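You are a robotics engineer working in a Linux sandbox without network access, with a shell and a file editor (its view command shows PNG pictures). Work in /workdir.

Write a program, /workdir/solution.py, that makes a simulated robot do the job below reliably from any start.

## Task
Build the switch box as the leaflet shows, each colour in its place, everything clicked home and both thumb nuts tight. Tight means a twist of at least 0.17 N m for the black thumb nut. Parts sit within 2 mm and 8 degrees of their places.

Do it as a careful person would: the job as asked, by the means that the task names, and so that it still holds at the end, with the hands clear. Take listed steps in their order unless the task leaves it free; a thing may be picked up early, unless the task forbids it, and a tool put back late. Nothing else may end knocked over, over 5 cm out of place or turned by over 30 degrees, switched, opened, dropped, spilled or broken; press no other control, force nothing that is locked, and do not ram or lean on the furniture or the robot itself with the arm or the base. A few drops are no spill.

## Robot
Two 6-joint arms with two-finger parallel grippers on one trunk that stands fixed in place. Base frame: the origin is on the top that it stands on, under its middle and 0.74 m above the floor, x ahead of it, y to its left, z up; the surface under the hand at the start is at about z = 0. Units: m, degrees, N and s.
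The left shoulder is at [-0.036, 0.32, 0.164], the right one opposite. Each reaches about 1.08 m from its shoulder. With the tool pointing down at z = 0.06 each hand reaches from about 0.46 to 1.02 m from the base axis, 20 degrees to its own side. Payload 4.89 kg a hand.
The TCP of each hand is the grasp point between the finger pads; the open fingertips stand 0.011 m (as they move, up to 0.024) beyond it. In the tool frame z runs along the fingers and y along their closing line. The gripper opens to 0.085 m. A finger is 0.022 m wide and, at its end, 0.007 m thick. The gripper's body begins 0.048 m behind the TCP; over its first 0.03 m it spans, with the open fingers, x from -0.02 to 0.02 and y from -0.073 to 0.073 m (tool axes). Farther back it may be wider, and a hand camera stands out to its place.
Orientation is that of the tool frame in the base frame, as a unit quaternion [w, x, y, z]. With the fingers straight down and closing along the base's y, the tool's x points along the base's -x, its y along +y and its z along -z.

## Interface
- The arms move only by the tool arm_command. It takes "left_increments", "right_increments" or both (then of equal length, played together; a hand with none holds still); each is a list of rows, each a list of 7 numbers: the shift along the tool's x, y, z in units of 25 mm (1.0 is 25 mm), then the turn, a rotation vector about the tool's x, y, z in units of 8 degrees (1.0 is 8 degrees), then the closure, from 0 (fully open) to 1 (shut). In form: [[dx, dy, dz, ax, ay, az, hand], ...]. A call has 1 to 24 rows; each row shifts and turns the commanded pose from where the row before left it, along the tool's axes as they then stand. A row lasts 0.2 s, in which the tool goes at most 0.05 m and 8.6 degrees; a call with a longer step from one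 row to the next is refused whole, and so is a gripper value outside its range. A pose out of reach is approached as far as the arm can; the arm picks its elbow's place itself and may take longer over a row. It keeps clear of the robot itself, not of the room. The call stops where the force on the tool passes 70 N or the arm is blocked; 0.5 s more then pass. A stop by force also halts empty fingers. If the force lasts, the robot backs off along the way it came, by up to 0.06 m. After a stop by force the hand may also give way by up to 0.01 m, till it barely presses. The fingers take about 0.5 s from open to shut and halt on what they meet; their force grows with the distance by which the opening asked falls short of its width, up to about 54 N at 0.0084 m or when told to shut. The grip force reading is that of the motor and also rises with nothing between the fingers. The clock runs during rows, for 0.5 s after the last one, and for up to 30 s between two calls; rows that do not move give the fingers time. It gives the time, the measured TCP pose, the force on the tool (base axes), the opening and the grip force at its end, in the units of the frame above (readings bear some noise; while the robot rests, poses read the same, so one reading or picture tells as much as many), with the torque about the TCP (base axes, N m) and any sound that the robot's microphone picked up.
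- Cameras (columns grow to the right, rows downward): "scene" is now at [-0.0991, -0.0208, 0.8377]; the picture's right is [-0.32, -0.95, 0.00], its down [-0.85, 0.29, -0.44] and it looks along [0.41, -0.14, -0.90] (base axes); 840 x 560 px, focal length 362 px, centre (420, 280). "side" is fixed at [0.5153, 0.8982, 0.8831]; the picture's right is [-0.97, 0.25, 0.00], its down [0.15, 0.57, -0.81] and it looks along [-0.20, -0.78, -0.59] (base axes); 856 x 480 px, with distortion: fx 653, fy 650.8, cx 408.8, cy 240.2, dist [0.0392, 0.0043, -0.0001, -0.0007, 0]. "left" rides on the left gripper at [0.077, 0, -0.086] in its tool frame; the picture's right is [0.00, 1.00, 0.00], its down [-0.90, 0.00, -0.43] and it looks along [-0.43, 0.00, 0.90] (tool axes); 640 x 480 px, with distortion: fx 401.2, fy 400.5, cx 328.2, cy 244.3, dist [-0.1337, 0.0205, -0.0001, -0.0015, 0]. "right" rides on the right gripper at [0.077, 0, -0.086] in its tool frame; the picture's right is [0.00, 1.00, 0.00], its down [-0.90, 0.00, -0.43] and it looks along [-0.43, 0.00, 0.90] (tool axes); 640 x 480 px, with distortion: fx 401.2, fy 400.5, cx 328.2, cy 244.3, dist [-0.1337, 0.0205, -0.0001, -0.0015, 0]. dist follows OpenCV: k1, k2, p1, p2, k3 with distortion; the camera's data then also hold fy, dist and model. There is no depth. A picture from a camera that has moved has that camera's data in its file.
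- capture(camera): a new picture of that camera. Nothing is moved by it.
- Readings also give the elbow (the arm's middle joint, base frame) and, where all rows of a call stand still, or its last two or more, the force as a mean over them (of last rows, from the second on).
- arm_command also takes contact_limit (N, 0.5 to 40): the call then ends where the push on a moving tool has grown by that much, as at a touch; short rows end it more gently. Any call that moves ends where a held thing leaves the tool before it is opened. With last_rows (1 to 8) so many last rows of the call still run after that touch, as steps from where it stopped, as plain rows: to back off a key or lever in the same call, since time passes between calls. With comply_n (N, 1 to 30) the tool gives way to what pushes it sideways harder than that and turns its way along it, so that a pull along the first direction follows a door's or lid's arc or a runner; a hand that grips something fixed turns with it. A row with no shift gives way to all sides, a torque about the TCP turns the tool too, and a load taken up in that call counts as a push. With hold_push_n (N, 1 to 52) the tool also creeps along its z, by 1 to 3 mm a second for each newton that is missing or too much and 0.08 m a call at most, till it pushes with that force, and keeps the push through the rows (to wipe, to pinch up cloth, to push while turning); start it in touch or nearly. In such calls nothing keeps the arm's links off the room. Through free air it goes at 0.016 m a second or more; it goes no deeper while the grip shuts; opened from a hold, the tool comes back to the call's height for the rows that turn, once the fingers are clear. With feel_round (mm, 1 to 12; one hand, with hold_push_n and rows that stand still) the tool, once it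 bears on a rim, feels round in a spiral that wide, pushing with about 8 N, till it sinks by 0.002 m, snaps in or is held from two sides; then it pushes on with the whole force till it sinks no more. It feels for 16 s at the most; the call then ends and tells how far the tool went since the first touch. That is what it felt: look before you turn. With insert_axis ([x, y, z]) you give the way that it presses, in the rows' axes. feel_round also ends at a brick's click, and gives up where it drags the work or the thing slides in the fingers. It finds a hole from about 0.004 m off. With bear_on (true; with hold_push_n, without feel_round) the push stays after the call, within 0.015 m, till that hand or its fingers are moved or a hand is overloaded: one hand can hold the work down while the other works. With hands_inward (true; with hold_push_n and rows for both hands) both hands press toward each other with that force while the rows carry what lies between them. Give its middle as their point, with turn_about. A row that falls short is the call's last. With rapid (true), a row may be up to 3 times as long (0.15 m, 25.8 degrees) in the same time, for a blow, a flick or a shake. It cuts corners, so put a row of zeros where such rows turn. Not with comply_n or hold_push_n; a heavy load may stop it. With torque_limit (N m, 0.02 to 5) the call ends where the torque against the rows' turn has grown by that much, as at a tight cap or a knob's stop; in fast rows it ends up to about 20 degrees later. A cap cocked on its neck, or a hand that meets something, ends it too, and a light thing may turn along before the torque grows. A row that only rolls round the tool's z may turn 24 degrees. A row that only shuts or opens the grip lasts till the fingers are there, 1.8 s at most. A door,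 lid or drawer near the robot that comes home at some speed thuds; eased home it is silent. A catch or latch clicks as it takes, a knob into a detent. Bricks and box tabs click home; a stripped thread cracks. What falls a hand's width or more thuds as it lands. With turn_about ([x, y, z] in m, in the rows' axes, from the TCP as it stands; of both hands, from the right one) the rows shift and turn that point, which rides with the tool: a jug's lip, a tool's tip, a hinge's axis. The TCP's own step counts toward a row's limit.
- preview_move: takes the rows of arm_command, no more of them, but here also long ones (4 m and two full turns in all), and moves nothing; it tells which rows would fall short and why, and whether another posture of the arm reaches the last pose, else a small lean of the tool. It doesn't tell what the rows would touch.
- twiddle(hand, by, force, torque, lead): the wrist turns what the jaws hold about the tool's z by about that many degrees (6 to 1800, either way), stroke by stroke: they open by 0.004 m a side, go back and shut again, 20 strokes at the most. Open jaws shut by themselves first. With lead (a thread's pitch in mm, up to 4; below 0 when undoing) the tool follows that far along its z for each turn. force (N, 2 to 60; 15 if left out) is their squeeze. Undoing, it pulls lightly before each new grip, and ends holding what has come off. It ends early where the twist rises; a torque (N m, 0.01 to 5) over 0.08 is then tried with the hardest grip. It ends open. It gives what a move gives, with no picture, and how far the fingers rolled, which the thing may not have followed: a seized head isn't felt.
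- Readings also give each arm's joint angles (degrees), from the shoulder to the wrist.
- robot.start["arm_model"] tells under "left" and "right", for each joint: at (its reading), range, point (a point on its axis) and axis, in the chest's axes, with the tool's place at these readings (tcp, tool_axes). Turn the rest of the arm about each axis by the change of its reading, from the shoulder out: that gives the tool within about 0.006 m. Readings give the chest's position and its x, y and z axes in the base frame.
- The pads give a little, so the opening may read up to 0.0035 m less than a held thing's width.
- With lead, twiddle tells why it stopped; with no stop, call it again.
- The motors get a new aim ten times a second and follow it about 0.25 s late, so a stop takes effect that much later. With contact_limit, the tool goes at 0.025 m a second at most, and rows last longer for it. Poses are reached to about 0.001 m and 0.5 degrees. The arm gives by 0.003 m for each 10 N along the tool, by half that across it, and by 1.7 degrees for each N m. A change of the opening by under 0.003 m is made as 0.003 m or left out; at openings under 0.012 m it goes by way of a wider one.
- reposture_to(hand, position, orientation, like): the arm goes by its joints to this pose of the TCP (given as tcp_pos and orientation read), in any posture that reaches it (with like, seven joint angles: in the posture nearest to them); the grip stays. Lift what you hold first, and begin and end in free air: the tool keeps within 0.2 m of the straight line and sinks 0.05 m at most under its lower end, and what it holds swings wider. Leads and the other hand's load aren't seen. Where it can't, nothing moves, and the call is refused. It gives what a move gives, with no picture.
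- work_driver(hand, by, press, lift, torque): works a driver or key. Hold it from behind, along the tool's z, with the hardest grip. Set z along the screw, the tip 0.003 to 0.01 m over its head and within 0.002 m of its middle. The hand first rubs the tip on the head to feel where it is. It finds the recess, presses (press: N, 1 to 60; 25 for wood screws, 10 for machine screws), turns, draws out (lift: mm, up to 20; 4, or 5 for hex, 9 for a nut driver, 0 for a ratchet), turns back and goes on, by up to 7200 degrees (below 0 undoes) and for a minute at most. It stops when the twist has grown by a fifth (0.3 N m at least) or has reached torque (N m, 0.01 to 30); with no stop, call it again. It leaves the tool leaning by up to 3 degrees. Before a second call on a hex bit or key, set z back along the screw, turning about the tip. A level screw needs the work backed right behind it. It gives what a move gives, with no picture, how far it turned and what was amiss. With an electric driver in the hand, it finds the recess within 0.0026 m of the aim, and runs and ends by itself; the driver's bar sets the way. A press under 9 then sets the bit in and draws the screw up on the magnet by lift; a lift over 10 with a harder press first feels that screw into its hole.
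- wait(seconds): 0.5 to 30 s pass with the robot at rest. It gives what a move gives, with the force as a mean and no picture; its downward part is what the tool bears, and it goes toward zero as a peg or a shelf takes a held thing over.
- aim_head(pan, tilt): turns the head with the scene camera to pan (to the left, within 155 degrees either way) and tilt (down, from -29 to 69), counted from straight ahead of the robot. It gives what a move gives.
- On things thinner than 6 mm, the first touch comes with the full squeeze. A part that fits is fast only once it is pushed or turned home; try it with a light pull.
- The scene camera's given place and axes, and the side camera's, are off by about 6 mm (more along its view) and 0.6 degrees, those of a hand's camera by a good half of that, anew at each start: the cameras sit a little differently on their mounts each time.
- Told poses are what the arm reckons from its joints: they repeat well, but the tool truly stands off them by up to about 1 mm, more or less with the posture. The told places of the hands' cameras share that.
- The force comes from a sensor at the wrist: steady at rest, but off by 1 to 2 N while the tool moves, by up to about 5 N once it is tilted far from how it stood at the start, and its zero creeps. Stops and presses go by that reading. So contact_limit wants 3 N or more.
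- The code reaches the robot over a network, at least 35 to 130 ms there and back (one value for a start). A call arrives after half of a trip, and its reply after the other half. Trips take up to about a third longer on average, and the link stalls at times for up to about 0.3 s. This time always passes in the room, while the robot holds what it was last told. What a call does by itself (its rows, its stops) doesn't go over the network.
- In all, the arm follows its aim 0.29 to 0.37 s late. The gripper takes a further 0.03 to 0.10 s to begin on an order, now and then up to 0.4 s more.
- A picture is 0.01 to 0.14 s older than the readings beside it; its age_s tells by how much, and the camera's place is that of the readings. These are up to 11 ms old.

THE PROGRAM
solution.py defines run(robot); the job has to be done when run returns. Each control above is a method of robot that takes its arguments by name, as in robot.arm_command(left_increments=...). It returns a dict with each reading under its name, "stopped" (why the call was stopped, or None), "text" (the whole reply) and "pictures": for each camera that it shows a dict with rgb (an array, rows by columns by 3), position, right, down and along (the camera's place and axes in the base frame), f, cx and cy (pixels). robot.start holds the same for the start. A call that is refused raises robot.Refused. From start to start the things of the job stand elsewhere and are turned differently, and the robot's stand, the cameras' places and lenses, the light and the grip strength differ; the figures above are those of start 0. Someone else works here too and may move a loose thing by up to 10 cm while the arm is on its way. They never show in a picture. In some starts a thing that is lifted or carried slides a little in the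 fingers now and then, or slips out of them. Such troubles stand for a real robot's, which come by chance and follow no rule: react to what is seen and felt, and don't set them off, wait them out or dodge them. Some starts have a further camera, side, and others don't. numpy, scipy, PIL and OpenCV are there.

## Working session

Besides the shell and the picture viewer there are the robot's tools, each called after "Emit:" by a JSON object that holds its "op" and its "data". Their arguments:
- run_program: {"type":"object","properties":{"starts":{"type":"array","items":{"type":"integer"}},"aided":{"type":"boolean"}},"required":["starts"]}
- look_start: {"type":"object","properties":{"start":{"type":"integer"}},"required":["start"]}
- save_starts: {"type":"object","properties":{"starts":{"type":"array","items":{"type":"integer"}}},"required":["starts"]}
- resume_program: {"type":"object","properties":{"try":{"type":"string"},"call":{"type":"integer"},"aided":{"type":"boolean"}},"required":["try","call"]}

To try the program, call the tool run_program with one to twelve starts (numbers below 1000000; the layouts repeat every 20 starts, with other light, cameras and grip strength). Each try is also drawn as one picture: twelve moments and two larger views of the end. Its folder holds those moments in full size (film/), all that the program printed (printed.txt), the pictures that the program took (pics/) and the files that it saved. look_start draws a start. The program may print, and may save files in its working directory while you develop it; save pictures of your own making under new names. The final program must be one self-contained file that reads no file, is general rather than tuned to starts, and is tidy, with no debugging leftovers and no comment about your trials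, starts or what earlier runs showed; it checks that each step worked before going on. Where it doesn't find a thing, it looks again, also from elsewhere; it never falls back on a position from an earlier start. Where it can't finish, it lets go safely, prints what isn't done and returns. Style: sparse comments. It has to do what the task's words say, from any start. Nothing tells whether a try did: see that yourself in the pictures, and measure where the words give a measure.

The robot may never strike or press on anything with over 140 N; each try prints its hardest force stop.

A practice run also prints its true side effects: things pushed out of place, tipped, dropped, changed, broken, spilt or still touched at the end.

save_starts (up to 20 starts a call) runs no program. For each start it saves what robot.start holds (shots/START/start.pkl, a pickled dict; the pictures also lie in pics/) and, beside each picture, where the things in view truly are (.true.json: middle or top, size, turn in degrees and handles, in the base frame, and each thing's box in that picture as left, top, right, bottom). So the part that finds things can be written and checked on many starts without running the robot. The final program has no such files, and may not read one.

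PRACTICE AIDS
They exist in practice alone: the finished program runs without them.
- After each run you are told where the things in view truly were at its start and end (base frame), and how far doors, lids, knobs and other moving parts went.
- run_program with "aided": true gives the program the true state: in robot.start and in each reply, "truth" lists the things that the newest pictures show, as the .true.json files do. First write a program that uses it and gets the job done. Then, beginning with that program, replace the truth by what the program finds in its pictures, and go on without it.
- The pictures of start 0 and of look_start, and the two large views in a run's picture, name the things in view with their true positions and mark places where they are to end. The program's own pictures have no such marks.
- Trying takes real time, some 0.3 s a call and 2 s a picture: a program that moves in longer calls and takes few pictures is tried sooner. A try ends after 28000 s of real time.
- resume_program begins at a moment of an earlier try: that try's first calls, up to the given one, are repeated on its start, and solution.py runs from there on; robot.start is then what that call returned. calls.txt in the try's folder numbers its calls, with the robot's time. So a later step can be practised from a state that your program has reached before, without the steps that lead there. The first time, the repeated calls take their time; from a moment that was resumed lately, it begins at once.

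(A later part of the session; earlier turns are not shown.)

Emit:
{"op": "run_program", "data": {"starts": [142,143,144,146,147,148,151,153,156,158,160,161]}}

```text
start 142: the program ran to its end; ended at 1622 s after 862 calls; force stops 0; side effects: none; picture: runs/046_start142/film.png
truly, at the start (base frame, m): steel chassis middle [0.305, 0.14, 0.036], turned -90.0 degrees; grey cover middle [0.302, 0.462, 0.028], turned 115.0 degrees; brown blade fuse middle [0.373, 0.008, 0.002], turned -37.0 degrees; red blade fuse middle [0.362, 0.131, 0.002], turned 25.0 degrees; blue blade fuse middle [0.37, -0.292, 0.002], turned 60.0 degrees; yellow blade fuse middle [0.136, -0.111, 0.002], turned -131.0 degrees; plug-in relay middle [0.437, -0.029, 0.008], turned -103.0 degrees; black thumb nut middle [0.178, 0.052, 0.008], turned 33.0 degrees; black thumb nut middle [0.222, -0.11, 0.008], turned 36.0 degrees; panel voltmeter middle [0.309, -0.044, 0.024], turned -171.0 degrees; red rocker switch middle [0.133, -0.185, 0.007], turned -87.0 degrees; green rocker switch middle [0.409, 0.175, 0.007], turned 24.0 degrees; yellow rocker switch middle [0.068, 0.061, 0.007], turned -97.0 degrees; blue rocker switch middle [0.434, 0.236, 0.007], turned -104.0 degrees; red pilot lamp middle [0.456, 0.182, 0.006], turned -1.0 degrees; green pilot lamp middle [0.18, 0.149, 0.006], turned 91.0 degrees
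truly, at the end (base frame, m): steel chassis middle [0.304, 0.139, 0.036], turned -91.0 degrees; grey cover middle [0.304, 0.14, 0.033], turned -91.0 degrees; brown blade fuse middle [0.304, 0.077, 0.018], turned -91.0 degrees; red blade fuse middle [0.304, 0.125, 0.017], turned -91.0 degrees; blue blade fuse middle [0.305, 0.149, 0.017], turned -91.0 degrees; yellow blade fuse middle [0.304, 0.101, 0.017], turned -91.0 degrees; plug-in relay middle [0.305, 0.191, 0.023], turned -91.0 degrees; black thumb nut middle [0.303, 0.042, 0.069], turned 11.0 degrees; black thumb nut middle [0.306, 0.236, 0.069], turned -11.0 degrees; panel voltmeter middle [0.305, 0.192, 0.055], turned -91.0 degrees; red rocker switch middle [0.295, 0.144, 0.055], turned -91.0 degrees; green rocker switch middle [0.295, 0.12, 0.055], turned -91.0 degrees; yellow rocker switch middle [0.295, 0.096, 0.055], turned -90.0 degrees; blue rocker switch middle [0.294, 0.072, 0.055], turned -92.0 degrees; red pilot lamp middle [0.321, 0.144, 0.058], turned 93.0 degrees; green pilot lamp middle [0.321, 0.12, 0.058], turned -169.0 degrees
The switch box is built.

start 143: the program ran to its end; ended at 1611 s after 861 calls; force stops 0; side effects: none; picture: runs/046_start143/film.png
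truly, at the start (base frame, m): steel chassis middle [0.375, 0.188, 0.036], turned 83.0 degrees; grey cover middle [0.252, 0.445, 0.028], turned 93.0 degrees; brown blade fuse middle [0.181, -0.249, 0.002], turned 23.0 degrees; red blade fuse middle [0.274, 0.041, 0.002], turned 13.0 degrees; blue blade fuse middle [0.35, 0.027, 0.002], turned 65.0 degrees; yellow blade fuse middle [0.202, -0.21, 0.002], turned 98.0 degrees; plug-in relay middle [0.089, -0.148, 0.008], turned -99.0 degrees; black thumb nut middle [0.422, -0.133, 0.008], turned -99.0 degrees; black thumb nut middle [0.455, -0.027, 0.008], turned 9.0 degrees; panel voltmeter middle [0.18, -0.057, 0.011], turned 110.0 degrees; red rocker switch middle [0.481, -0.102, 0.007], turned 121.0 degrees; green rocker switch middle [0.453, -0.229, 0.007], turned 106.0 degrees; yellow rocker switch middle [0.25, 0.092, 0.007], turned -158.0 degrees; blue rocker switch middle [0.237, 0.001, 0.007], turned 174.0 degrees; red pilot lamp middle [0.508, 0.013, 0.006], turned -19.0 degrees; green pilot lamp middle [0.454, 0.106, 0.006], turned 168.0 degrees
truly, at the end (base frame, m): steel chassis middle [0.373, 0.189, 0.036], turned 83.0 degrees; grey cover middle [0.373, 0.19, 0.033], turned 83.0 degrees; red blade fuse middle [0.375, 0.203, 0.017], turned 83.0 degrees; blue blade fuse middle [0.372, 0.179, 0.017], turned 83.0 degrees; yellow blade fuse middle [0.378, 0.227, 0.017], turned 83.0 degrees; black thumb nut middle [0.386, 0.285, 0.069], turned -97.0 degrees; black thumb nut middle [0.361, 0.093, 0.069], turned 102.0 degrees; panel voltmeter middle [0.366, 0.138, 0.055], turned 83.0 degrees; red rocker switch middle [0.381, 0.184, 0.055], turned 83.0 degrees; green rocker switch middle [0.384, 0.208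, 0.055], turned 83.0 degrees; yellow rocker switch middle [0.387, 0.232, 0.055], turned 83.0 degrees; blue rocker switch middle [0.39, 0.256, 0.055], turned 83.0 degrees; red pilot lamp middle [0.356, 0.188, 0.058], turned 168.0 degrees; green pilot lamp middle [0.359, 0.212, 0.058], turned 86.0 degrees; yellow pilot lamp middle [0.362, 0.235, 0.058], turned 94.0 degrees; blue pilot lamp middle [0.365, 0.259, 0.058], turned -86.0 degrees
The switch box is built.

start 144: the program ran to its end; ended at 1463 s after 841 calls; force stops 0; side effects: none; picture: runs/046_start144/film.png
truly, at the start (base frame, m): steel chassis middle [0.238, 0.132, 0.036], turned -170.0 degrees; grey cover middle [0.27, 0.323, 0.028], turned 177.0 degrees; brown blade fuse middle [0.391, -0.036, 0.002], turned -33.0 degrees; red blade fuse middle [0.471, -0.043, 0.002], turned 40.0 degrees; blue blade fuse middle [0.258, 0.024, 0.002], turned 57.0 degrees; yellow blade fuse middle [0.335, -0.022, 0.002], turned -123.0 degrees; plug-in relay middle [0.465, -0.116, 0.008], turned -33.0 degrees; black thumb nut middle [0.433, -0.295, 0.008], turned 9.0 degrees; black thumb nut middle [0.425, -0.353, 0.008], turned 83.0 degrees; panel voltmeter middle [0.203, -0.226, 0.011], turned 113.0 degrees; red rocker switch middle [0.418, 0.146, 0.007], turned -10.0 degrees; green rocker switch middle [0.273, -0.079, 0.007], turned -141.0 degrees; yellow rocker switch middle [0.373, -0.421, 0.007], turned 70.0 degrees; blue rocker switch middle [0.155, -0.051, 0.007], turned 103.0 degrees; red pilot lamp middle [0.463, 0.016, 0.006], turned 37.0 degrees; green pilot lamp middle [0.288, -0.036, 0.006], turned -171.0 degrees
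truly, at the end (base frame, m): steel chassis middle [0.236, 0.131, 0.036], turned -172.0 degrees; grey cover middle [0.235, 0.131, 0.033], turned -172.0 degrees; brown blade fuse middle [0.174, 0.121, 0.018], turned -172.0 degrees; red blade fuse middle [0.222, 0.129, 0.017], turned -172.0 degrees; blue blade fuse middle [0.246, 0.132, 0.017], turned -172.0 degrees; yellow blade fuse middle [0.198, 0.125, 0.017], turned -172.0 degrees; plug-in relay middle [0.287, 0.138, 0.023], turned -172.0 degrees; black thumb nut middle [0.14, 0.116, 0.069], turned 53.0 degrees; black thumb nut middle [0.332, 0.145, 0.069], turned 130.0 degrees; panel voltmeter middle [0.286, 0.138, 0.055], turned -172.0 degrees; red rocker switch middle [0.238, 0.14, 0.055], turned -173.0 degrees; green rocker switch middle [0.214, 0.137, 0.055], turned -172.0 degrees; yellow rocker switch middle [0.19, 0.133, 0.055], turned -171.0 degrees; blue rocker switch middle [0.166, 0.13, 0.055], turned -172.0 degrees; red pilot lamp middle [0.241, 0.115, 0.058], turned 92.0 degrees; green pilot lamp middle [0.218, 0.111, 0.058], turned -175.0 degrees
brown fuse: it sits badly in the hand
The switch box is built.

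start 146: the program ran to its end; ended at 1761 s after 1057 calls; force stops 0; side effects: none; picture: runs/046_start146/film.png
truly, at the start (base frame, m): steel chassis middle [0.207, 0.084, 0.036], turned 41.0 degrees; grey cover middle [0.208, 0.275, 0.028], turned -171.0 degrees; brown blade fuse middle [0.364, 0.006, 0.002], turned 104.0 degrees; red blade fuse middle [0.416, 0.034, 0.002], turned 66.0 degrees; blue blade fuse middle [0.201, -0.261, 0.002], turned -177.0 degrees; yellow blade fuse middle [0.367, -0.392, 0.002], turned -120.0 degrees; plug-in relay middle [0.523, -0.198, 0.008], turned 88.0 degrees; black thumb nut middle [0.208, -0.184, 0.008], turned 9.0 degrees; black thumb nut middle [0.32, -0.102, 0.008], turned -54.0 degrees; panel voltmeter middle [0.328, -0.179, 0.024], turned 38.0 degrees; red rocker switch middle [0.312, -0.403, 0.007], turned 80.0 degrees; green rocker switch middle [0.429, -0.275, 0.007], turned 123.0 degrees; yellow rocker switch middle [0.356, 0.056, 0.007], turned -92.0 degrees; blue rocker switch middle [0.428, -0.118, 0.007], turned -30.0 degrees; red pilot lamp middle [0.475, -0.179, 0.006], turned -62.0 degrees; green pilot lamp middle [0.46, -0.363, 0.006], turned -58.0 degrees
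truly, at the end (base frame, m): steel chassis middle [0.206, 0.081, 0.036], turned 40.0 degrees; grey cover middle [0.206, 0.08, 0.033], turned 40.0 degrees; brown blade fuse middle [0.254, 0.121, 0.018], turned 40.0 degrees; red blade fuse middle [0.217, 0.09, 0.017], turned 40.0 degrees; blue blade fuse middle [0.199, 0.075, 0.017], turned 40.0 degrees; yellow blade fuse middle [0.235, 0.106, 0.017], turned 40.0 degrees; plug-in relay middle [0.167, 0.048, 0.023], turned 40.0 degrees; black thumb nut middle [0.132, 0.019, 0.069], turned 84.0 degrees; black thumb nut middle [0.281, 0.143, 0.069], turned 10.0 degrees; panel voltmeter middle [0.166, 0.047, 0.055], turned 40.0 degrees; red rocker switch middle [0.209, 0.071, 0.055], turned 40.0 degrees; green rocker switch middle [0.227, 0.086, 0.055], turned 40.0 degrees; yellow rocker switch middle [0.246, 0.102, 0.055], turned 40.0 degrees; blue rocker switch middle [0.264, 0.117, 0.055], turned 40.0 degrees; red pilot lamp middle [0.192, 0.091, 0.058], turned -61.0 degrees; green pilot lamp middle [0.211, 0.106, 0.058], turned 44.0 degrees
blue fuse: the grip missed
yellow fuse: it slipped out of the fingers
yellow fuse: it is not home
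yellow fuse: it is not home
yellow fuse: it is not home
yellow fuse: it is not home
yellow fuse: it is not home
The switch box is built.

start 147: the program ran to its end; ended at 1561 s after 866 calls; force stops 0; side effects: none; picture: runs/046_start147/film.png
truly, at the start (base frame, m): steel chassis middle [0.252, 0.184, 0.036], turned -169.0 degrees; grey cover middle [0.364, 0.415, 0.028], turned -14.0 degrees; brown blade fuse middle [0.455, -0.005, 0.002], turned -48.0 degrees; red blade fuse middle [0.236, -0.247, 0.002], turned -17.0 degrees; blue blade fuse middle [0.525, -0.199, 0.002], turned -77.0 degrees; yellow blade fuse middle [0.443, 0.128, 0.002], turned -101.0 degrees; plug-in relay middle [0.361, 0.089, 0.008], turned -20.0 degrees; black thumb nut middle [0.436, -0.159, 0.008], turned -99.0 degrees; black thumb nut middle [0.458, 0.071, 0.008], turned 47.0 degrees; panel voltmeter middle [0.381, -0.29, 0.011], turned -162.0 degrees; red rocker switch middle [0.172, -0.012, 0.007], turned 34.0 degrees; green rocker switch middle [0.448, -0.054, 0.007], turned -81.0 degrees; yellow rocker switch middle [0.303, 0.046, 0.007], turned 87.0 degrees; blue rocker switch middle [0.245, -0.013, 0.007], turned -19.0 degrees; red pilot lamp middle [0.253, -0.294, 0.006], turned 114.0 degrees; green pilot lamp middle [0.2, 0.056, 0.006], turned 140.0 degrees
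truly, at the end (base frame, m): steel chassis middle [0.248, 0.182, 0.036], turned -168.0 degrees; grey cover middle [0.247, 0.182, 0.033], turned -168.0 degrees; brown blade fuse middle [0.187, 0.169, 0.017], turned -168.0 degrees; red blade fuse middle [0.234, 0.179, 0.017], turned -168.0 degrees; blue blade fuse middle [0.258, 0.184, 0.017], turned -168.0 degrees; yellow blade fuse middle [0.211, 0.174, 0.017], turned -168.0 degrees; plug-in relay middle [0.299, 0.193, 0.023], turned -168.0 degrees; black thumb nut middle [0.343, 0.202, 0.069], turned 112.0 degrees; black thumb nut middle [0.153, 0.162, 0.069], turned 111.0 degrees; panel voltmeter middle [0.298, 0.193, 0.055], turned -168.0 degrees; red rocker switch middle [0.249, 0.192, 0.055], turned -168.0 degrees; green rocker switch middle [0.226, 0.186, 0.055], turned -168.0 degrees; yellow rocker switch middle [0.202, 0.181, 0.055], turned -167.0 degrees; blue rocker switch middle [0.179, 0.176, 0.055], turned -168.0 degrees; red pilot lamp middle [0.255, 0.166, 0.058], turned 95.0 degrees; green pilot lamp middle [0.231, 0.161, 0.058], turned -165.0 degrees
The switch box is built.

start 148: the program ran to its end; ended at 1595 s after 900 calls; force stops 0; side effects: none; picture: runs/046_start148/film.png
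truly, at the start (base frame, m): steel chassis middle [0.235, 0.114, 0.036], turned 178.0 degrees; grey cover middle [0.35, 0.325, 0.028], turned -161.0 degrees; brown blade fuse middle [0.14, -0.072, 0.002], turned -71.0 degrees; red blade fuse middle [0.434, 0.067, 0.002], turned -111.0 degrees; blue blade fuse middle [0.331, -0.353, 0.002], turned -79.0 degrees; yellow blade fuse middle [0.247, 0.208, 0.002], turned 57.0 degrees; plug-in relay middle [0.345, -0.02, 0.008], turned -33.0 degrees; black thumb nut middle [0.202, -0.007, 0.008], turned -7.0 degrees; black thumb nut middle [0.245, -0.073, 0.01], turned -129.0 degrees; panel voltmeter middle [0.466, -0.008, 0.011], turned 137.0 degrees; red rocker switch middle [0.329, 0.039, 0.007], turned 174.0 degrees; yellow rocker switch middle [0.24, -0.236, 0.01], turned 177.0 degrees; blue rocker switch middle [0.276, 0.019, 0.007], turned -7.0 degrees; red pilot lamp middle [0.31, 0.178, 0.006], turned 136.0 degrees; green pilot lamp middle [0.086, -0.047, 0.006], turned -134.0 degrees; yellow pilot lamp middle [0.405, -0.136, 0.006], turned -104.0 degrees
truly, at the end (base frame, m): steel chassis middle [0.232, 0.111, 0.036], turned 178.0 degrees; grey cover middle [0.232, 0.11, 0.033], turned 178.0 degrees; brown blade fuse middle [0.17, 0.113, 0.017], turned 178.0 degrees; red blade fuse middle [0.218, 0.111, 0.017], turned 178.0 degrees; blue blade fuse middle [0.242, 0.11, 0.017], turned 178.0 degrees; yellow blade fuse middle [0.194, 0.112, 0.017], turned 178.0 degrees; plug-in relay middle [0.284, 0.109, 0.023], turned 178.0 degrees; black thumb nut middle [0.329, 0.107, 0.069], turned -163.0 degrees; black thumb nut middle [0.135, 0.114, 0.069], turned 111.0 degrees; panel voltmeter middle [0.284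, 0.108, 0.055], turned 178.0 degrees; red rocker switch middle [0.237, 0.119, 0.055], turned 178.0 degrees; green rocker switch middle [0.213, 0.12, 0.055], turned 177.0 degrees; yellow rocker switch middle [0.189, 0.121, 0.055], turned 177.0 degrees; blue rocker switch middle [0.165, 0.121, 0.055], turned 178.0 degrees; red pilot lamp middle [0.236, 0.093, 0.058], turned 81.0 degrees; green pilot lamp middle [0.212, 0.094, 0.058], turned 76.0 degrees
red fuse: it is not home
The switch box is built.

start 151: the program ran to its end; ended at 1629 s after 891 calls; force stops 0; side effects: none; picture: runs/046_start151/film.png
truly, at the start (base frame, m): steel chassis middle [0.34, 0.168, 0.036], turned 130.0 degrees; grey cover middle [0.362, 0.423, 0.028], turned 7.0 degrees; brown blade fuse middle [0.219, -0.412, 0.002], turned -66.0 degrees; red blade fuse middle [0.21, -0.329, 0.002], turned -72.0 degrees; blue blade fuse middle [0.335, -0.085, 0.002], turned -73.0 degrees; yellow blade fuse middle [0.266, -0.037, 0.002], turned -159.0 degrees; plug-in relay middle [0.463, -0.023, 0.008], turned -70.0 degrees; black thumb nut middle [0.374, 0.016, 0.008], turned 1.0 degrees; black thumb nut middle [0.266, -0.372, 0.008], turned 82.0 degrees; panel voltmeter middle [0.304, -0.277, 0.024], turned 129.0 degrees; red rocker switch middle [0.169, 0.147, 0.007], turned 160.0 degrees; green rocker switch middle [0.196, -0.027, 0.007], turned 68.0 degrees; yellow rocker switch middle [0.295, 0.01, 0.007], turned 160.0 degrees; blue rocker switch middle [0.47, -0.332, 0.007], turned 165.0 degrees; red pilot lamp middle [0.162, -0.246, 0.006], turned 65.0 degrees; green pilot lamp middle [0.451, -0.197, 0.006], turned -74.0 degrees
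truly, at the end (base frame, m): steel chassis middle [0.335, 0.171, 0.036], turned 132.0 degrees; grey cover middle [0.336, 0.171, 0.033], turned 132.0 degrees; brown blade fuse middle [0.294, 0.217, 0.017], turned 132.0 degrees; red blade fuse middle [0.326, 0.181, 0.017], turned 132.0 degrees; blue blade fuse middle [0.342, 0.164, 0.017], turned 132.0 degrees; yellow blade fuse middle [0.31, 0.199, 0.017], turned 132.0 degrees; plug-in relay middle [0.37, 0.132, 0.023], turned 132.0 degrees; black thumb nut middle [0.4, 0.099, 0.069], turned -144.0 degrees; black thumb nut middle [0.271, 0.244, 0.069], turned 90.0 degrees; panel voltmeter middle [0.371, 0.132, 0.055], turned 132.0 degrees; red rocker switch middle [0.345, 0.174, 0.055], turned 132.0 degrees; green rocker switch middle [0.329, 0.192, 0.055], turned 132.0 degrees; yellow rocker switch middle [0.313, 0.21, 0.055], turned 132.0 degrees; blue rocker switch middle [0.297, 0.227, 0.055], turned 133.0 degrees; red pilot lamp middle [0.326, 0.156, 0.058], turned -139.0 degrees; green pilot lamp middle [0.31, 0.174, 0.058], turned 44.0 degrees
The switch box is built.

start 153: the program ran to its end; ended at 1737 s after 917 calls; force stops 0; side effects: none; picture: runs/046_start153/film.png
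truly, at the start (base frame, m): steel chassis middle [0.195, 0.173, 0.036], turned -45.0 degrees; grey cover middle [0.358, 0.161, 0.028], turned -93.0 degrees; brown blade fuse middle [0.422, -0.012, 0.002], turned 16.0 degrees; red blade fuse middle [0.055, -0.067, 0.002], turned 95.0 degrees; blue blade fuse middle [0.375, -0.037, 0.002], turned -134.0 degrees; yellow blade fuse middle [0.105, 0.033, 0.002], turned -167.0 degrees; plug-in relay middle [0.161, -0.06, 0.008], turned 163.0 degrees; black thumb nut middle [0.276, -0.267, 0.008], turned -168.0 degrees; black thumb nut middle [0.394, -0.257, 0.008], turned -46.0 degrees; panel voltmeter middle [0.276, 0.005, 0.011], turned -135.0 degrees; red rocker switch middle [0.446, -0.126, 0.007], turned -33.0 degrees; green rocker switch middle [0.352, 0.021, 0.007], turned -97.0 degrees; yellow rocker switch middle [0.375, -0.193, 0.007], turned -67.0 degrees; blue rocker switch middle [0.055, -0.156, 0.007], turned 155.0 degrees; red pilot lamp middle [0.093, -0.023, 0.006], turned -42.0 degrees; green pilot lamp middle [0.509, -0.015, 0.006], turned -163.0 degrees
truly, at the end (base frame, m): steel chassis middle [0.192, 0.173, 0.036], turned -44.0 degrees; grey cover middle [0.192, 0.173, 0.033], turned -44.0 degrees; brown blade fuse middle [0.237, 0.129, 0.017], turned -44.0 degrees; blue blade fuse middle [0.185, 0.18, 0.017], turned -44.0 degrees; yellow blade fuse middle [0.219, 0.146, 0.017], turned -44.0 degrees; plug-in relay middle [0.155, 0.209, 0.023], turned -44.0 degrees; black thumb nut middle [0.262, 0.105, 0.069], turned -166.0 degrees; black thumb nut middle [0.123, 0.24, 0.069], turned -97.0 degrees; panel voltmeter middle [0.155, 0.209, 0.055], turned -44.0 degrees; red rocker switch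 middle [0.183, 0.169, 0.055], turned -44.0 degrees; green rocker switch middle [0.2, 0.153, 0.055], turned -45.0 degrees; yellow rocker switch middle [0.217, 0.136, 0.055], turned -45.0 degrees; blue rocker switch middle [0.234, 0.119, 0.055], turned -44.0 degrees; red pilot lamp middle [0.201, 0.188, 0.058], turned -137.0 degrees; green pilot lamp middle [0.218, 0.171, 0.058], turned -33.0 degrees; yellow pilot lamp middle [0.235, 0.155, 0.058], turned -137.0 degrees
The switch box is built.

start 156: the program ran to its end; ended at 1672 s after 911 calls; force stops 0; side effects: none; picture: runs/046_start156/film.png
truly, at the start (base frame, m): steel chassis middle [0.305, 0.14, 0.036], turned -90.0 degrees; grey cover middle [0.273, 0.393, 0.028], turned 60.0 degrees; brown blade fuse middle [0.189, -0.263, 0.002], turned 119.0 degrees; red blade fuse middle [0.168, 0.151, 0.002], turned -165.0 degrees; blue blade fuse middle [0.524, -0.138, 0.002], turned -79.0 degrees; yellow blade fuse middle [0.187, 0.063, 0.002], turned 126.0 degrees; plug-in relay middle [0.456, -0.259, 0.008], turned -172.0 degrees; black thumb nut middle [0.277, -0.292, 0.008], turned 15.0 degrees; black thumb nut middle [0.356, -0.255, 0.008], turned 167.0 degrees; panel voltmeter middle [0.413, 0.011, 0.011], turned 166.0 degrees; red rocker switch middle [0.415, 0.203, 0.007], turned 54.0 degrees; green rocker switch middle [0.096, 0.005, 0.007], turned 89.0 degrees; yellow rocker switch middle [0.386, 0.067, 0.007], turned 30.0 degrees; blue rocker switch middle [0.244, 0.185, 0.007], turned -94.0 degrees; red pilot lamp middle [0.44, -0.096, 0.006], turned 113.0 degrees; green pilot lamp middle [0.181, -0.183, 0.006], turned -110.0 degrees
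truly, at the end (base frame, m): steel chassis middle [0.302, 0.138, 0.036], turned -90.0 degrees; grey cover middle [0.302, 0.139, 0.033], turned -90.0 degrees; brown blade fuse middle [0.302, 0.076, 0.017], turned -90.0 degrees; red blade fuse middle [0.302, 0.124, 0.017], turned -90.0 degrees; yellow blade fuse middle [0.302, 0.1, 0.017], turned -90.0 degrees; plug-in relay middle [0.302, 0.19, 0.023], turned -90.0 degrees; black thumb nut middle [0.302, 0.235, 0.069], turned -24.0 degrees; black thumb nut middle [0.302, 0.041, 0.069], turned -76.0 degrees; panel voltmeter middle [0.302, 0.191, 0.055], turned -90.0 degrees; red rocker switch middle [0.293, 0.143, 0.055], turned -91.0 degrees; green rocker switch middle [0.293, 0.119, 0.055], turned -90.0 degrees; yellow rocker switch middle [0.293, 0.095, 0.055], turned -90.0 degrees; blue rocker switch middle [0.293, 0.071, 0.055], turned -90.0 degrees; red pilot lamp middle [0.319, 0.143, 0.058], turned -86.0 degrees; green pilot lamp middle [0.319, 0.119, 0.058], turned 168.0 degrees; yellow pilot lamp middle [0.319, 0.095, 0.058], turned -94.0 degrees
The switch box is built.

start 158: the program ran to its end; ended at 1757 s after 966 calls; force stops 0; side effects: none; picture: runs/046_start158/film.png
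truly, at the start (base frame, m): steel chassis middle [0.276, 0.29, 0.036], turned -40.0 degrees; grey cover middle [0.281, 0.493, 0.028], turned 23.0 degrees; brown blade fuse middle [0.255, 0.081, 0.002], turned 45.0 degrees; red blade fuse middle [0.177, -0.142, 0.002], turned 23.0 degrees; blue blade fuse middle [0.332, 0.047, 0.002], turned 130.0 degrees; yellow blade fuse middle [0.451, -0.076, 0.002], turned 155.0 degrees; plug-in relay middle [0.236, 0.153, 0.008], turned 108.0 degrees; black thumb nut middle [0.187, 0.009, 0.008], turned 163.0 degrees; black thumb nut middle [0.366, -0.012, 0.008], turned 172.0 degrees; panel voltmeter middle [0.321, -0.079, 0.024], turned 98.0 degrees; red rocker switch middle [0.155, -0.268, 0.007], turned 58.0 degrees; green rocker switch middle [0.239, -0.044, 0.01], turned -175.0 degrees; yellow rocker switch middle [0.442, -0.19, 0.007], turned -27.0 degrees; blue rocker switch middle [0.395, 0.032, 0.007], turned -113.0 degrees; red pilot lamp middle [0.298, -0.248, 0.006], turned 9.0 degrees; green pilot lamp middle [0.397, 0.143, 0.006], turned 57.0 degrees
truly, at the end (base frame, m): steel chassis middle [0.272, 0.289, 0.036], turned -39.0 degrees; grey cover middle [0.271, 0.289, 0.033], turned -39.0 degrees; brown blade fuse middle [0.32, 0.25, 0.017], turned -39.0 degrees; red blade fuse middle [0.283, 0.28, 0.017], turned -39.0 degrees; blue blade fuse middle [0.264, 0.295, 0.017], turned -39.0 degrees; yellow blade fuse middle [0.301, 0.265, 0.017], turned -39.0 degrees; plug-in relay middle [0.232, 0.322, 0.023], turned -39.0 degrees; black thumb nut middle [0.197, 0.351, 0.069], turned -144.0 degrees; black thumb nut middle [0.347, 0.228, 0.069], turned 109.0 degrees; panel voltmeter middle [0.231, 0.322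, 0.055], turned -39.0 degrees; red rocker switch middle [0.262, 0.285, 0.055], turned -39.0 degrees; green rocker switch middle [0.281, 0.269, 0.055], turned -40.0 degrees; yellow rocker switch middle [0.299, 0.254, 0.055], turned -38.0 degrees; blue rocker switch middle [0.318, 0.239, 0.055], turned -39.0 degrees; red pilot lamp middle [0.279, 0.305, 0.058], turned 49.0 degrees; green pilot lamp middle [0.297, 0.29, 0.058], turned 44.0 degrees
yellow rocker: out of reach
The switch box is built.

start 160: the program ran to its end; ended at 1675 s after 848 calls; force stops 0; side effects: none; picture: runs/046_start160/film.png
truly, at the start (base frame, m): steel chassis middle [0.348, -0.152, 0.036], turned 95.0 degrees; grey cover middle [0.208, 0.186, 0.028], turned 56.0 degrees; brown blade fuse middle [0.256, -0.612, 0.002], turned -174.0 degrees; red blade fuse middle [0.099, -0.58, 0.002], turned 72.0 degrees; blue blade fuse middle [0.19, -0.147, 0.002], turned -35.0 degrees; yellow blade fuse middle [0.275, -0.128, 0.002], turned 130.0 degrees; plug-in relay middle [0.504, -0.44, 0.008], turned -92.0 degrees; black thumb nut middle [0.263, -0.336, 0.021], turned -103.0 degrees; black thumb nut middle [0.403, -0.574, 0.008], turned -20.0 degrees; panel voltmeter middle [0.226, -0.518, 0.011], turned 97.0 degrees; red rocker switch middle [0.422, -0.267, 0.007], turned 27.0 degrees; green rocker switch middle [0.439, -0.495, 0.007], turned 70.0 degrees; yellow rocker switch middle [0.184, -0.358, 0.007], turned -17.0 degrees; blue rocker switch middle [0.228, -0.209, 0.007], turned -36.0 degrees; red pilot lamp middle [0.26, -0.051, 0.006], turned 26.0 degrees; green pilot lamp middle [0.573, -0.389, 0.006], turned 137.0 degrees
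truly, at the end (base frame, m): steel chassis middle [0.346, -0.149, 0.036], turned 95.0 degrees; grey cover middle [0.345, -0.149, 0.033], turned 95.0 degrees; brown blade fuse middle [0.34, -0.087, 0.017], turned 95.0 degrees; red blade fuse middle [0.344, -0.135, 0.017], turned 95.0 degrees; blue blade fuse middle [0.346, -0.159, 0.017], turned 95.0 degrees; yellow blade fuse middle [0.342, -0.111, 0.017], turned 95.0 degrees; plug-in relay middle [0.35, -0.201, 0.023], turned 95.0 degrees; black thumb nut middle [0.337, -0.052, 0.069], turned -170.0 degrees; black thumb nut middle [0.354, -0.246, 0.069], turned -111.0 degrees; panel voltmeter middle [0.349, -0.201, 0.055], turned 95.0 degrees; red rocker switch middle [0.354, -0.153, 0.055], turned 94.0 degrees; green rocker switch middle [0.352, -0.129, 0.055], turned 95.0 degrees; yellow rocker switch middle [0.35, -0.105, 0.055], turned 95.0 degrees; blue rocker switch middle [0.348, -0.081, 0.055], turned 96.0 degrees; red pilot lamp middle [0.328, -0.155, 0.058], turned -175.0 degrees; green pilot lamp middle [0.326, -0.131, 0.058], turned 101.0 degrees
The switch box is built.

start 161: the program ran to its end; ended at 1498 s after 849 calls; force stops 0; side effects: none; picture: runs/046_start161/film.png
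truly, at the start (base frame, m): steel chassis middle [0.221, 0.018, 0.036], turned -13.0 degrees; grey cover middle [0.254, 0.214, 0.028], turned 9.0 degrees; brown blade fuse middle [0.503, -0.182, 0.002], turned -173.0 degrees; red blade fuse middle [0.36, -0.175, 0.002], turned -61.0 degrees; blue blade fuse middle [0.128, -0.271, 0.002], turned 152.0 degrees; yellow blade fuse middle [0.167, -0.318, 0.002], turned 86.0 degrees; plug-in relay middle [0.425, -0.059, 0.008], turned 178.0 degrees; black thumb nut middle [0.16, -0.227, 0.008], turned -19.0 degrees; black thumb nut middle [0.182, -0.163, 0.008], turned 134.0 degrees; panel voltmeter middle [0.299, -0.257, 0.024], turned -50.0 degrees; red rocker switch middle [0.407, -0.112, 0.007], turned 159.0 degrees; green rocker switch middle [0.347, -0.333, 0.007], turned 142.0 degrees; yellow rocker switch middle [0.268, -0.359, 0.007], turned 83.0 degrees; blue rocker switch middle [0.357, -0.081, 0.007], turned -10.0 degrees; red pilot lamp middle [0.232, -0.064, 0.006], turned 32.0 degrees; green pilot lamp middle [0.071, -0.228, 0.006], turned -23.0 degrees
truly, at the end (base frame, m): steel chassis middle [0.223, 0.02, 0.036], turned -14.0 degrees; grey cover middle [0.223, 0.02, 0.033], turned -14.0 degrees; red blade fuse middle [0.237, 0.016, 0.017], turned -14.0 degrees; blue blade fuse middle [0.213, 0.022, 0.017], turned -14.0 degrees; yellow blade fuse middle [0.26, 0.01, 0.017], turned -14.0 degrees; plug-in relay middle [0.173, 0.032, 0.023], turned -14.0 degrees; black thumb nut middle [0.129, 0.043, 0.069], turned 56.0 degrees; black thumb nut middle [0.317, -0.004, 0.069], turned 56.0 degrees; panel voltmeter middle [0.173, 0.033, 0.055], turned -14.0 degrees; red rocker switch middle [0.217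, 0.012, 0.055], turned -14.0 degrees; green rocker switch middle [0.24, 0.006, 0.055], turned -14.0 degrees; yellow rocker switch middle [0.263, 0.0, 0.055], turned -14.0 degrees; blue rocker switch middle [0.287, -0.005, 0.055], turned -14.0 degrees; red pilot lamp middle [0.223, 0.037, 0.058], turned 113.0 degrees; green pilot lamp middle [0.246, 0.032, 0.058], turned 74.0 degrees; yellow pilot lamp middle [0.27, 0.026, 0.058], turned 157.0 degrees
The switch box is built.
```

```bash
cd /workdir && cp solution.py tmp/final046.py && ls runs/046_start146 && ls runs/046_start146/pics | tail -5 && ls runs/046_start146/film && head -c 1500 runs/046_start146/calls.txt; echo; grep -c . runs/046_start146/calls.txt; grep -n -i "heard\|snap\|click\|thud" runs/046_start146/calls.txt | head -40; cat dev/snaps.py
```

```text
calls.txt
film
film.png
pics
printed.txt
solution.py
989_right.png
991_right.json
991_right.png
998_right.json
998_right.png
00_0s.png
01_69s.png
02_105s.png
03_179s.png
04_250s.png
05_392s.png
06_541s.png
07_781s.png
08_985s.png
09_1251s.png
10_1462s.png
11_1761s.png
1 1.1 s arm_command
2 2.0 s arm_command
3 3.1 s arm_command
4 4.0 s arm_command
5 7.7 s arm_command
6 9.3 s arm_command
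7 9.3 s capture
8 11.6 s arm_command
9 11.6 s capture
10 13.8 s arm_command
11 13.9 s capture
12 15.9 s arm_command
13 15.9 s capture
14 18.0 s arm_command
15 18.1 s capture
16 20.0 s arm_command
17 20.1 s capture
18 22.3 s arm_command
19 22.4 s capture
20 26.7 s arm_command
21 30.9 s arm_command
22 31.0 s capture
23 34.8 s arm_command
24 34.9 s capture
25 37.0 s arm_command
26 37.2 s capture
27 39.8 s arm_command
28 39.8 s capture
29 43.1 s arm_command
30 43.1 s capture
31 45.9 s arm_command
32 46.0 s capture
33 47.7 s arm_command
34 47.8 s capture
35 68.5 s arm_command
36 70.2 s arm_command
37 76.2 s arm_command
38 77.5 s arm_command
39 77.6 s capture
40 79.2 s arm_command
41 79.3 s capture
42 80.3 s arm_command
43 82.0 s arm_command
44 83.1 s arm_command
45 85.0 s arm_command
46 86.1 s arm_command
47 87.2 s arm_command
48 88.2 s arm_command
49 89.2 s arm_command
50 91.4 s arm_command
51 91.4 s capture
52 94.0 s arm_command
53 94.1 s capture
54 95.7 s arm_command
55 95.7 s capture
56 98.0 s arm_command
57 98.1 s capture
58 99.1 s arm_command
59 100.8 s arm_command
60 101.9 s arm_command
61 103.9 s arm_command
62 105.0 s arm_command
63 106.2 s arm_command
64 107.3 s arm_command
65 107.4 s capture
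66 110.0 s arm_command
67 114.3 s arm_command
68 115.3 s arm_command
69 115.4 s capture
70 115.4 s capture
71 116.5 s arm_command
72 118.5 s arm_command
73 119.6 s
1057
import sys,glob,re
for d in sorted(glob.glob('/workdir/runs/%s_*'%sys.argv[1])):
    cur=None; snaps={}; tw=[]; extra=[]
    for l in open(d+'/log.txt'):
        m=re.search(r'===== (\w+ \w+|\w+) ',l)
        if m: cur=m.group(1).replace(' None',''); snaps.setdefault(cur,0)
        if 'heard' in l:
            h=l[l.index('heard'):].strip()
            if 'snap' in h or 'click' in h: snaps[cur]=snaps.get(cur,0)+1
            else: extra.append((cur,h[:40]))
        if ' twists ' in l: v=[float(x) for x in l.split('twists')[1].split()]; tw.append('%.2f'%max(sum(v[i:i+4])/4 for i in range(len(v)-3)))
        if 'SETBACK' in l: extra.append(l.split()[1]+l.split('SETBACK')[1].rstrip()[:38])
    print(d[-8:],'nosnap/multi:',{k:v for k,v in snaps.items() if v!=1 and 'nut' not in k and k!='cover'},'twist',*tw,*extra[:8])
```

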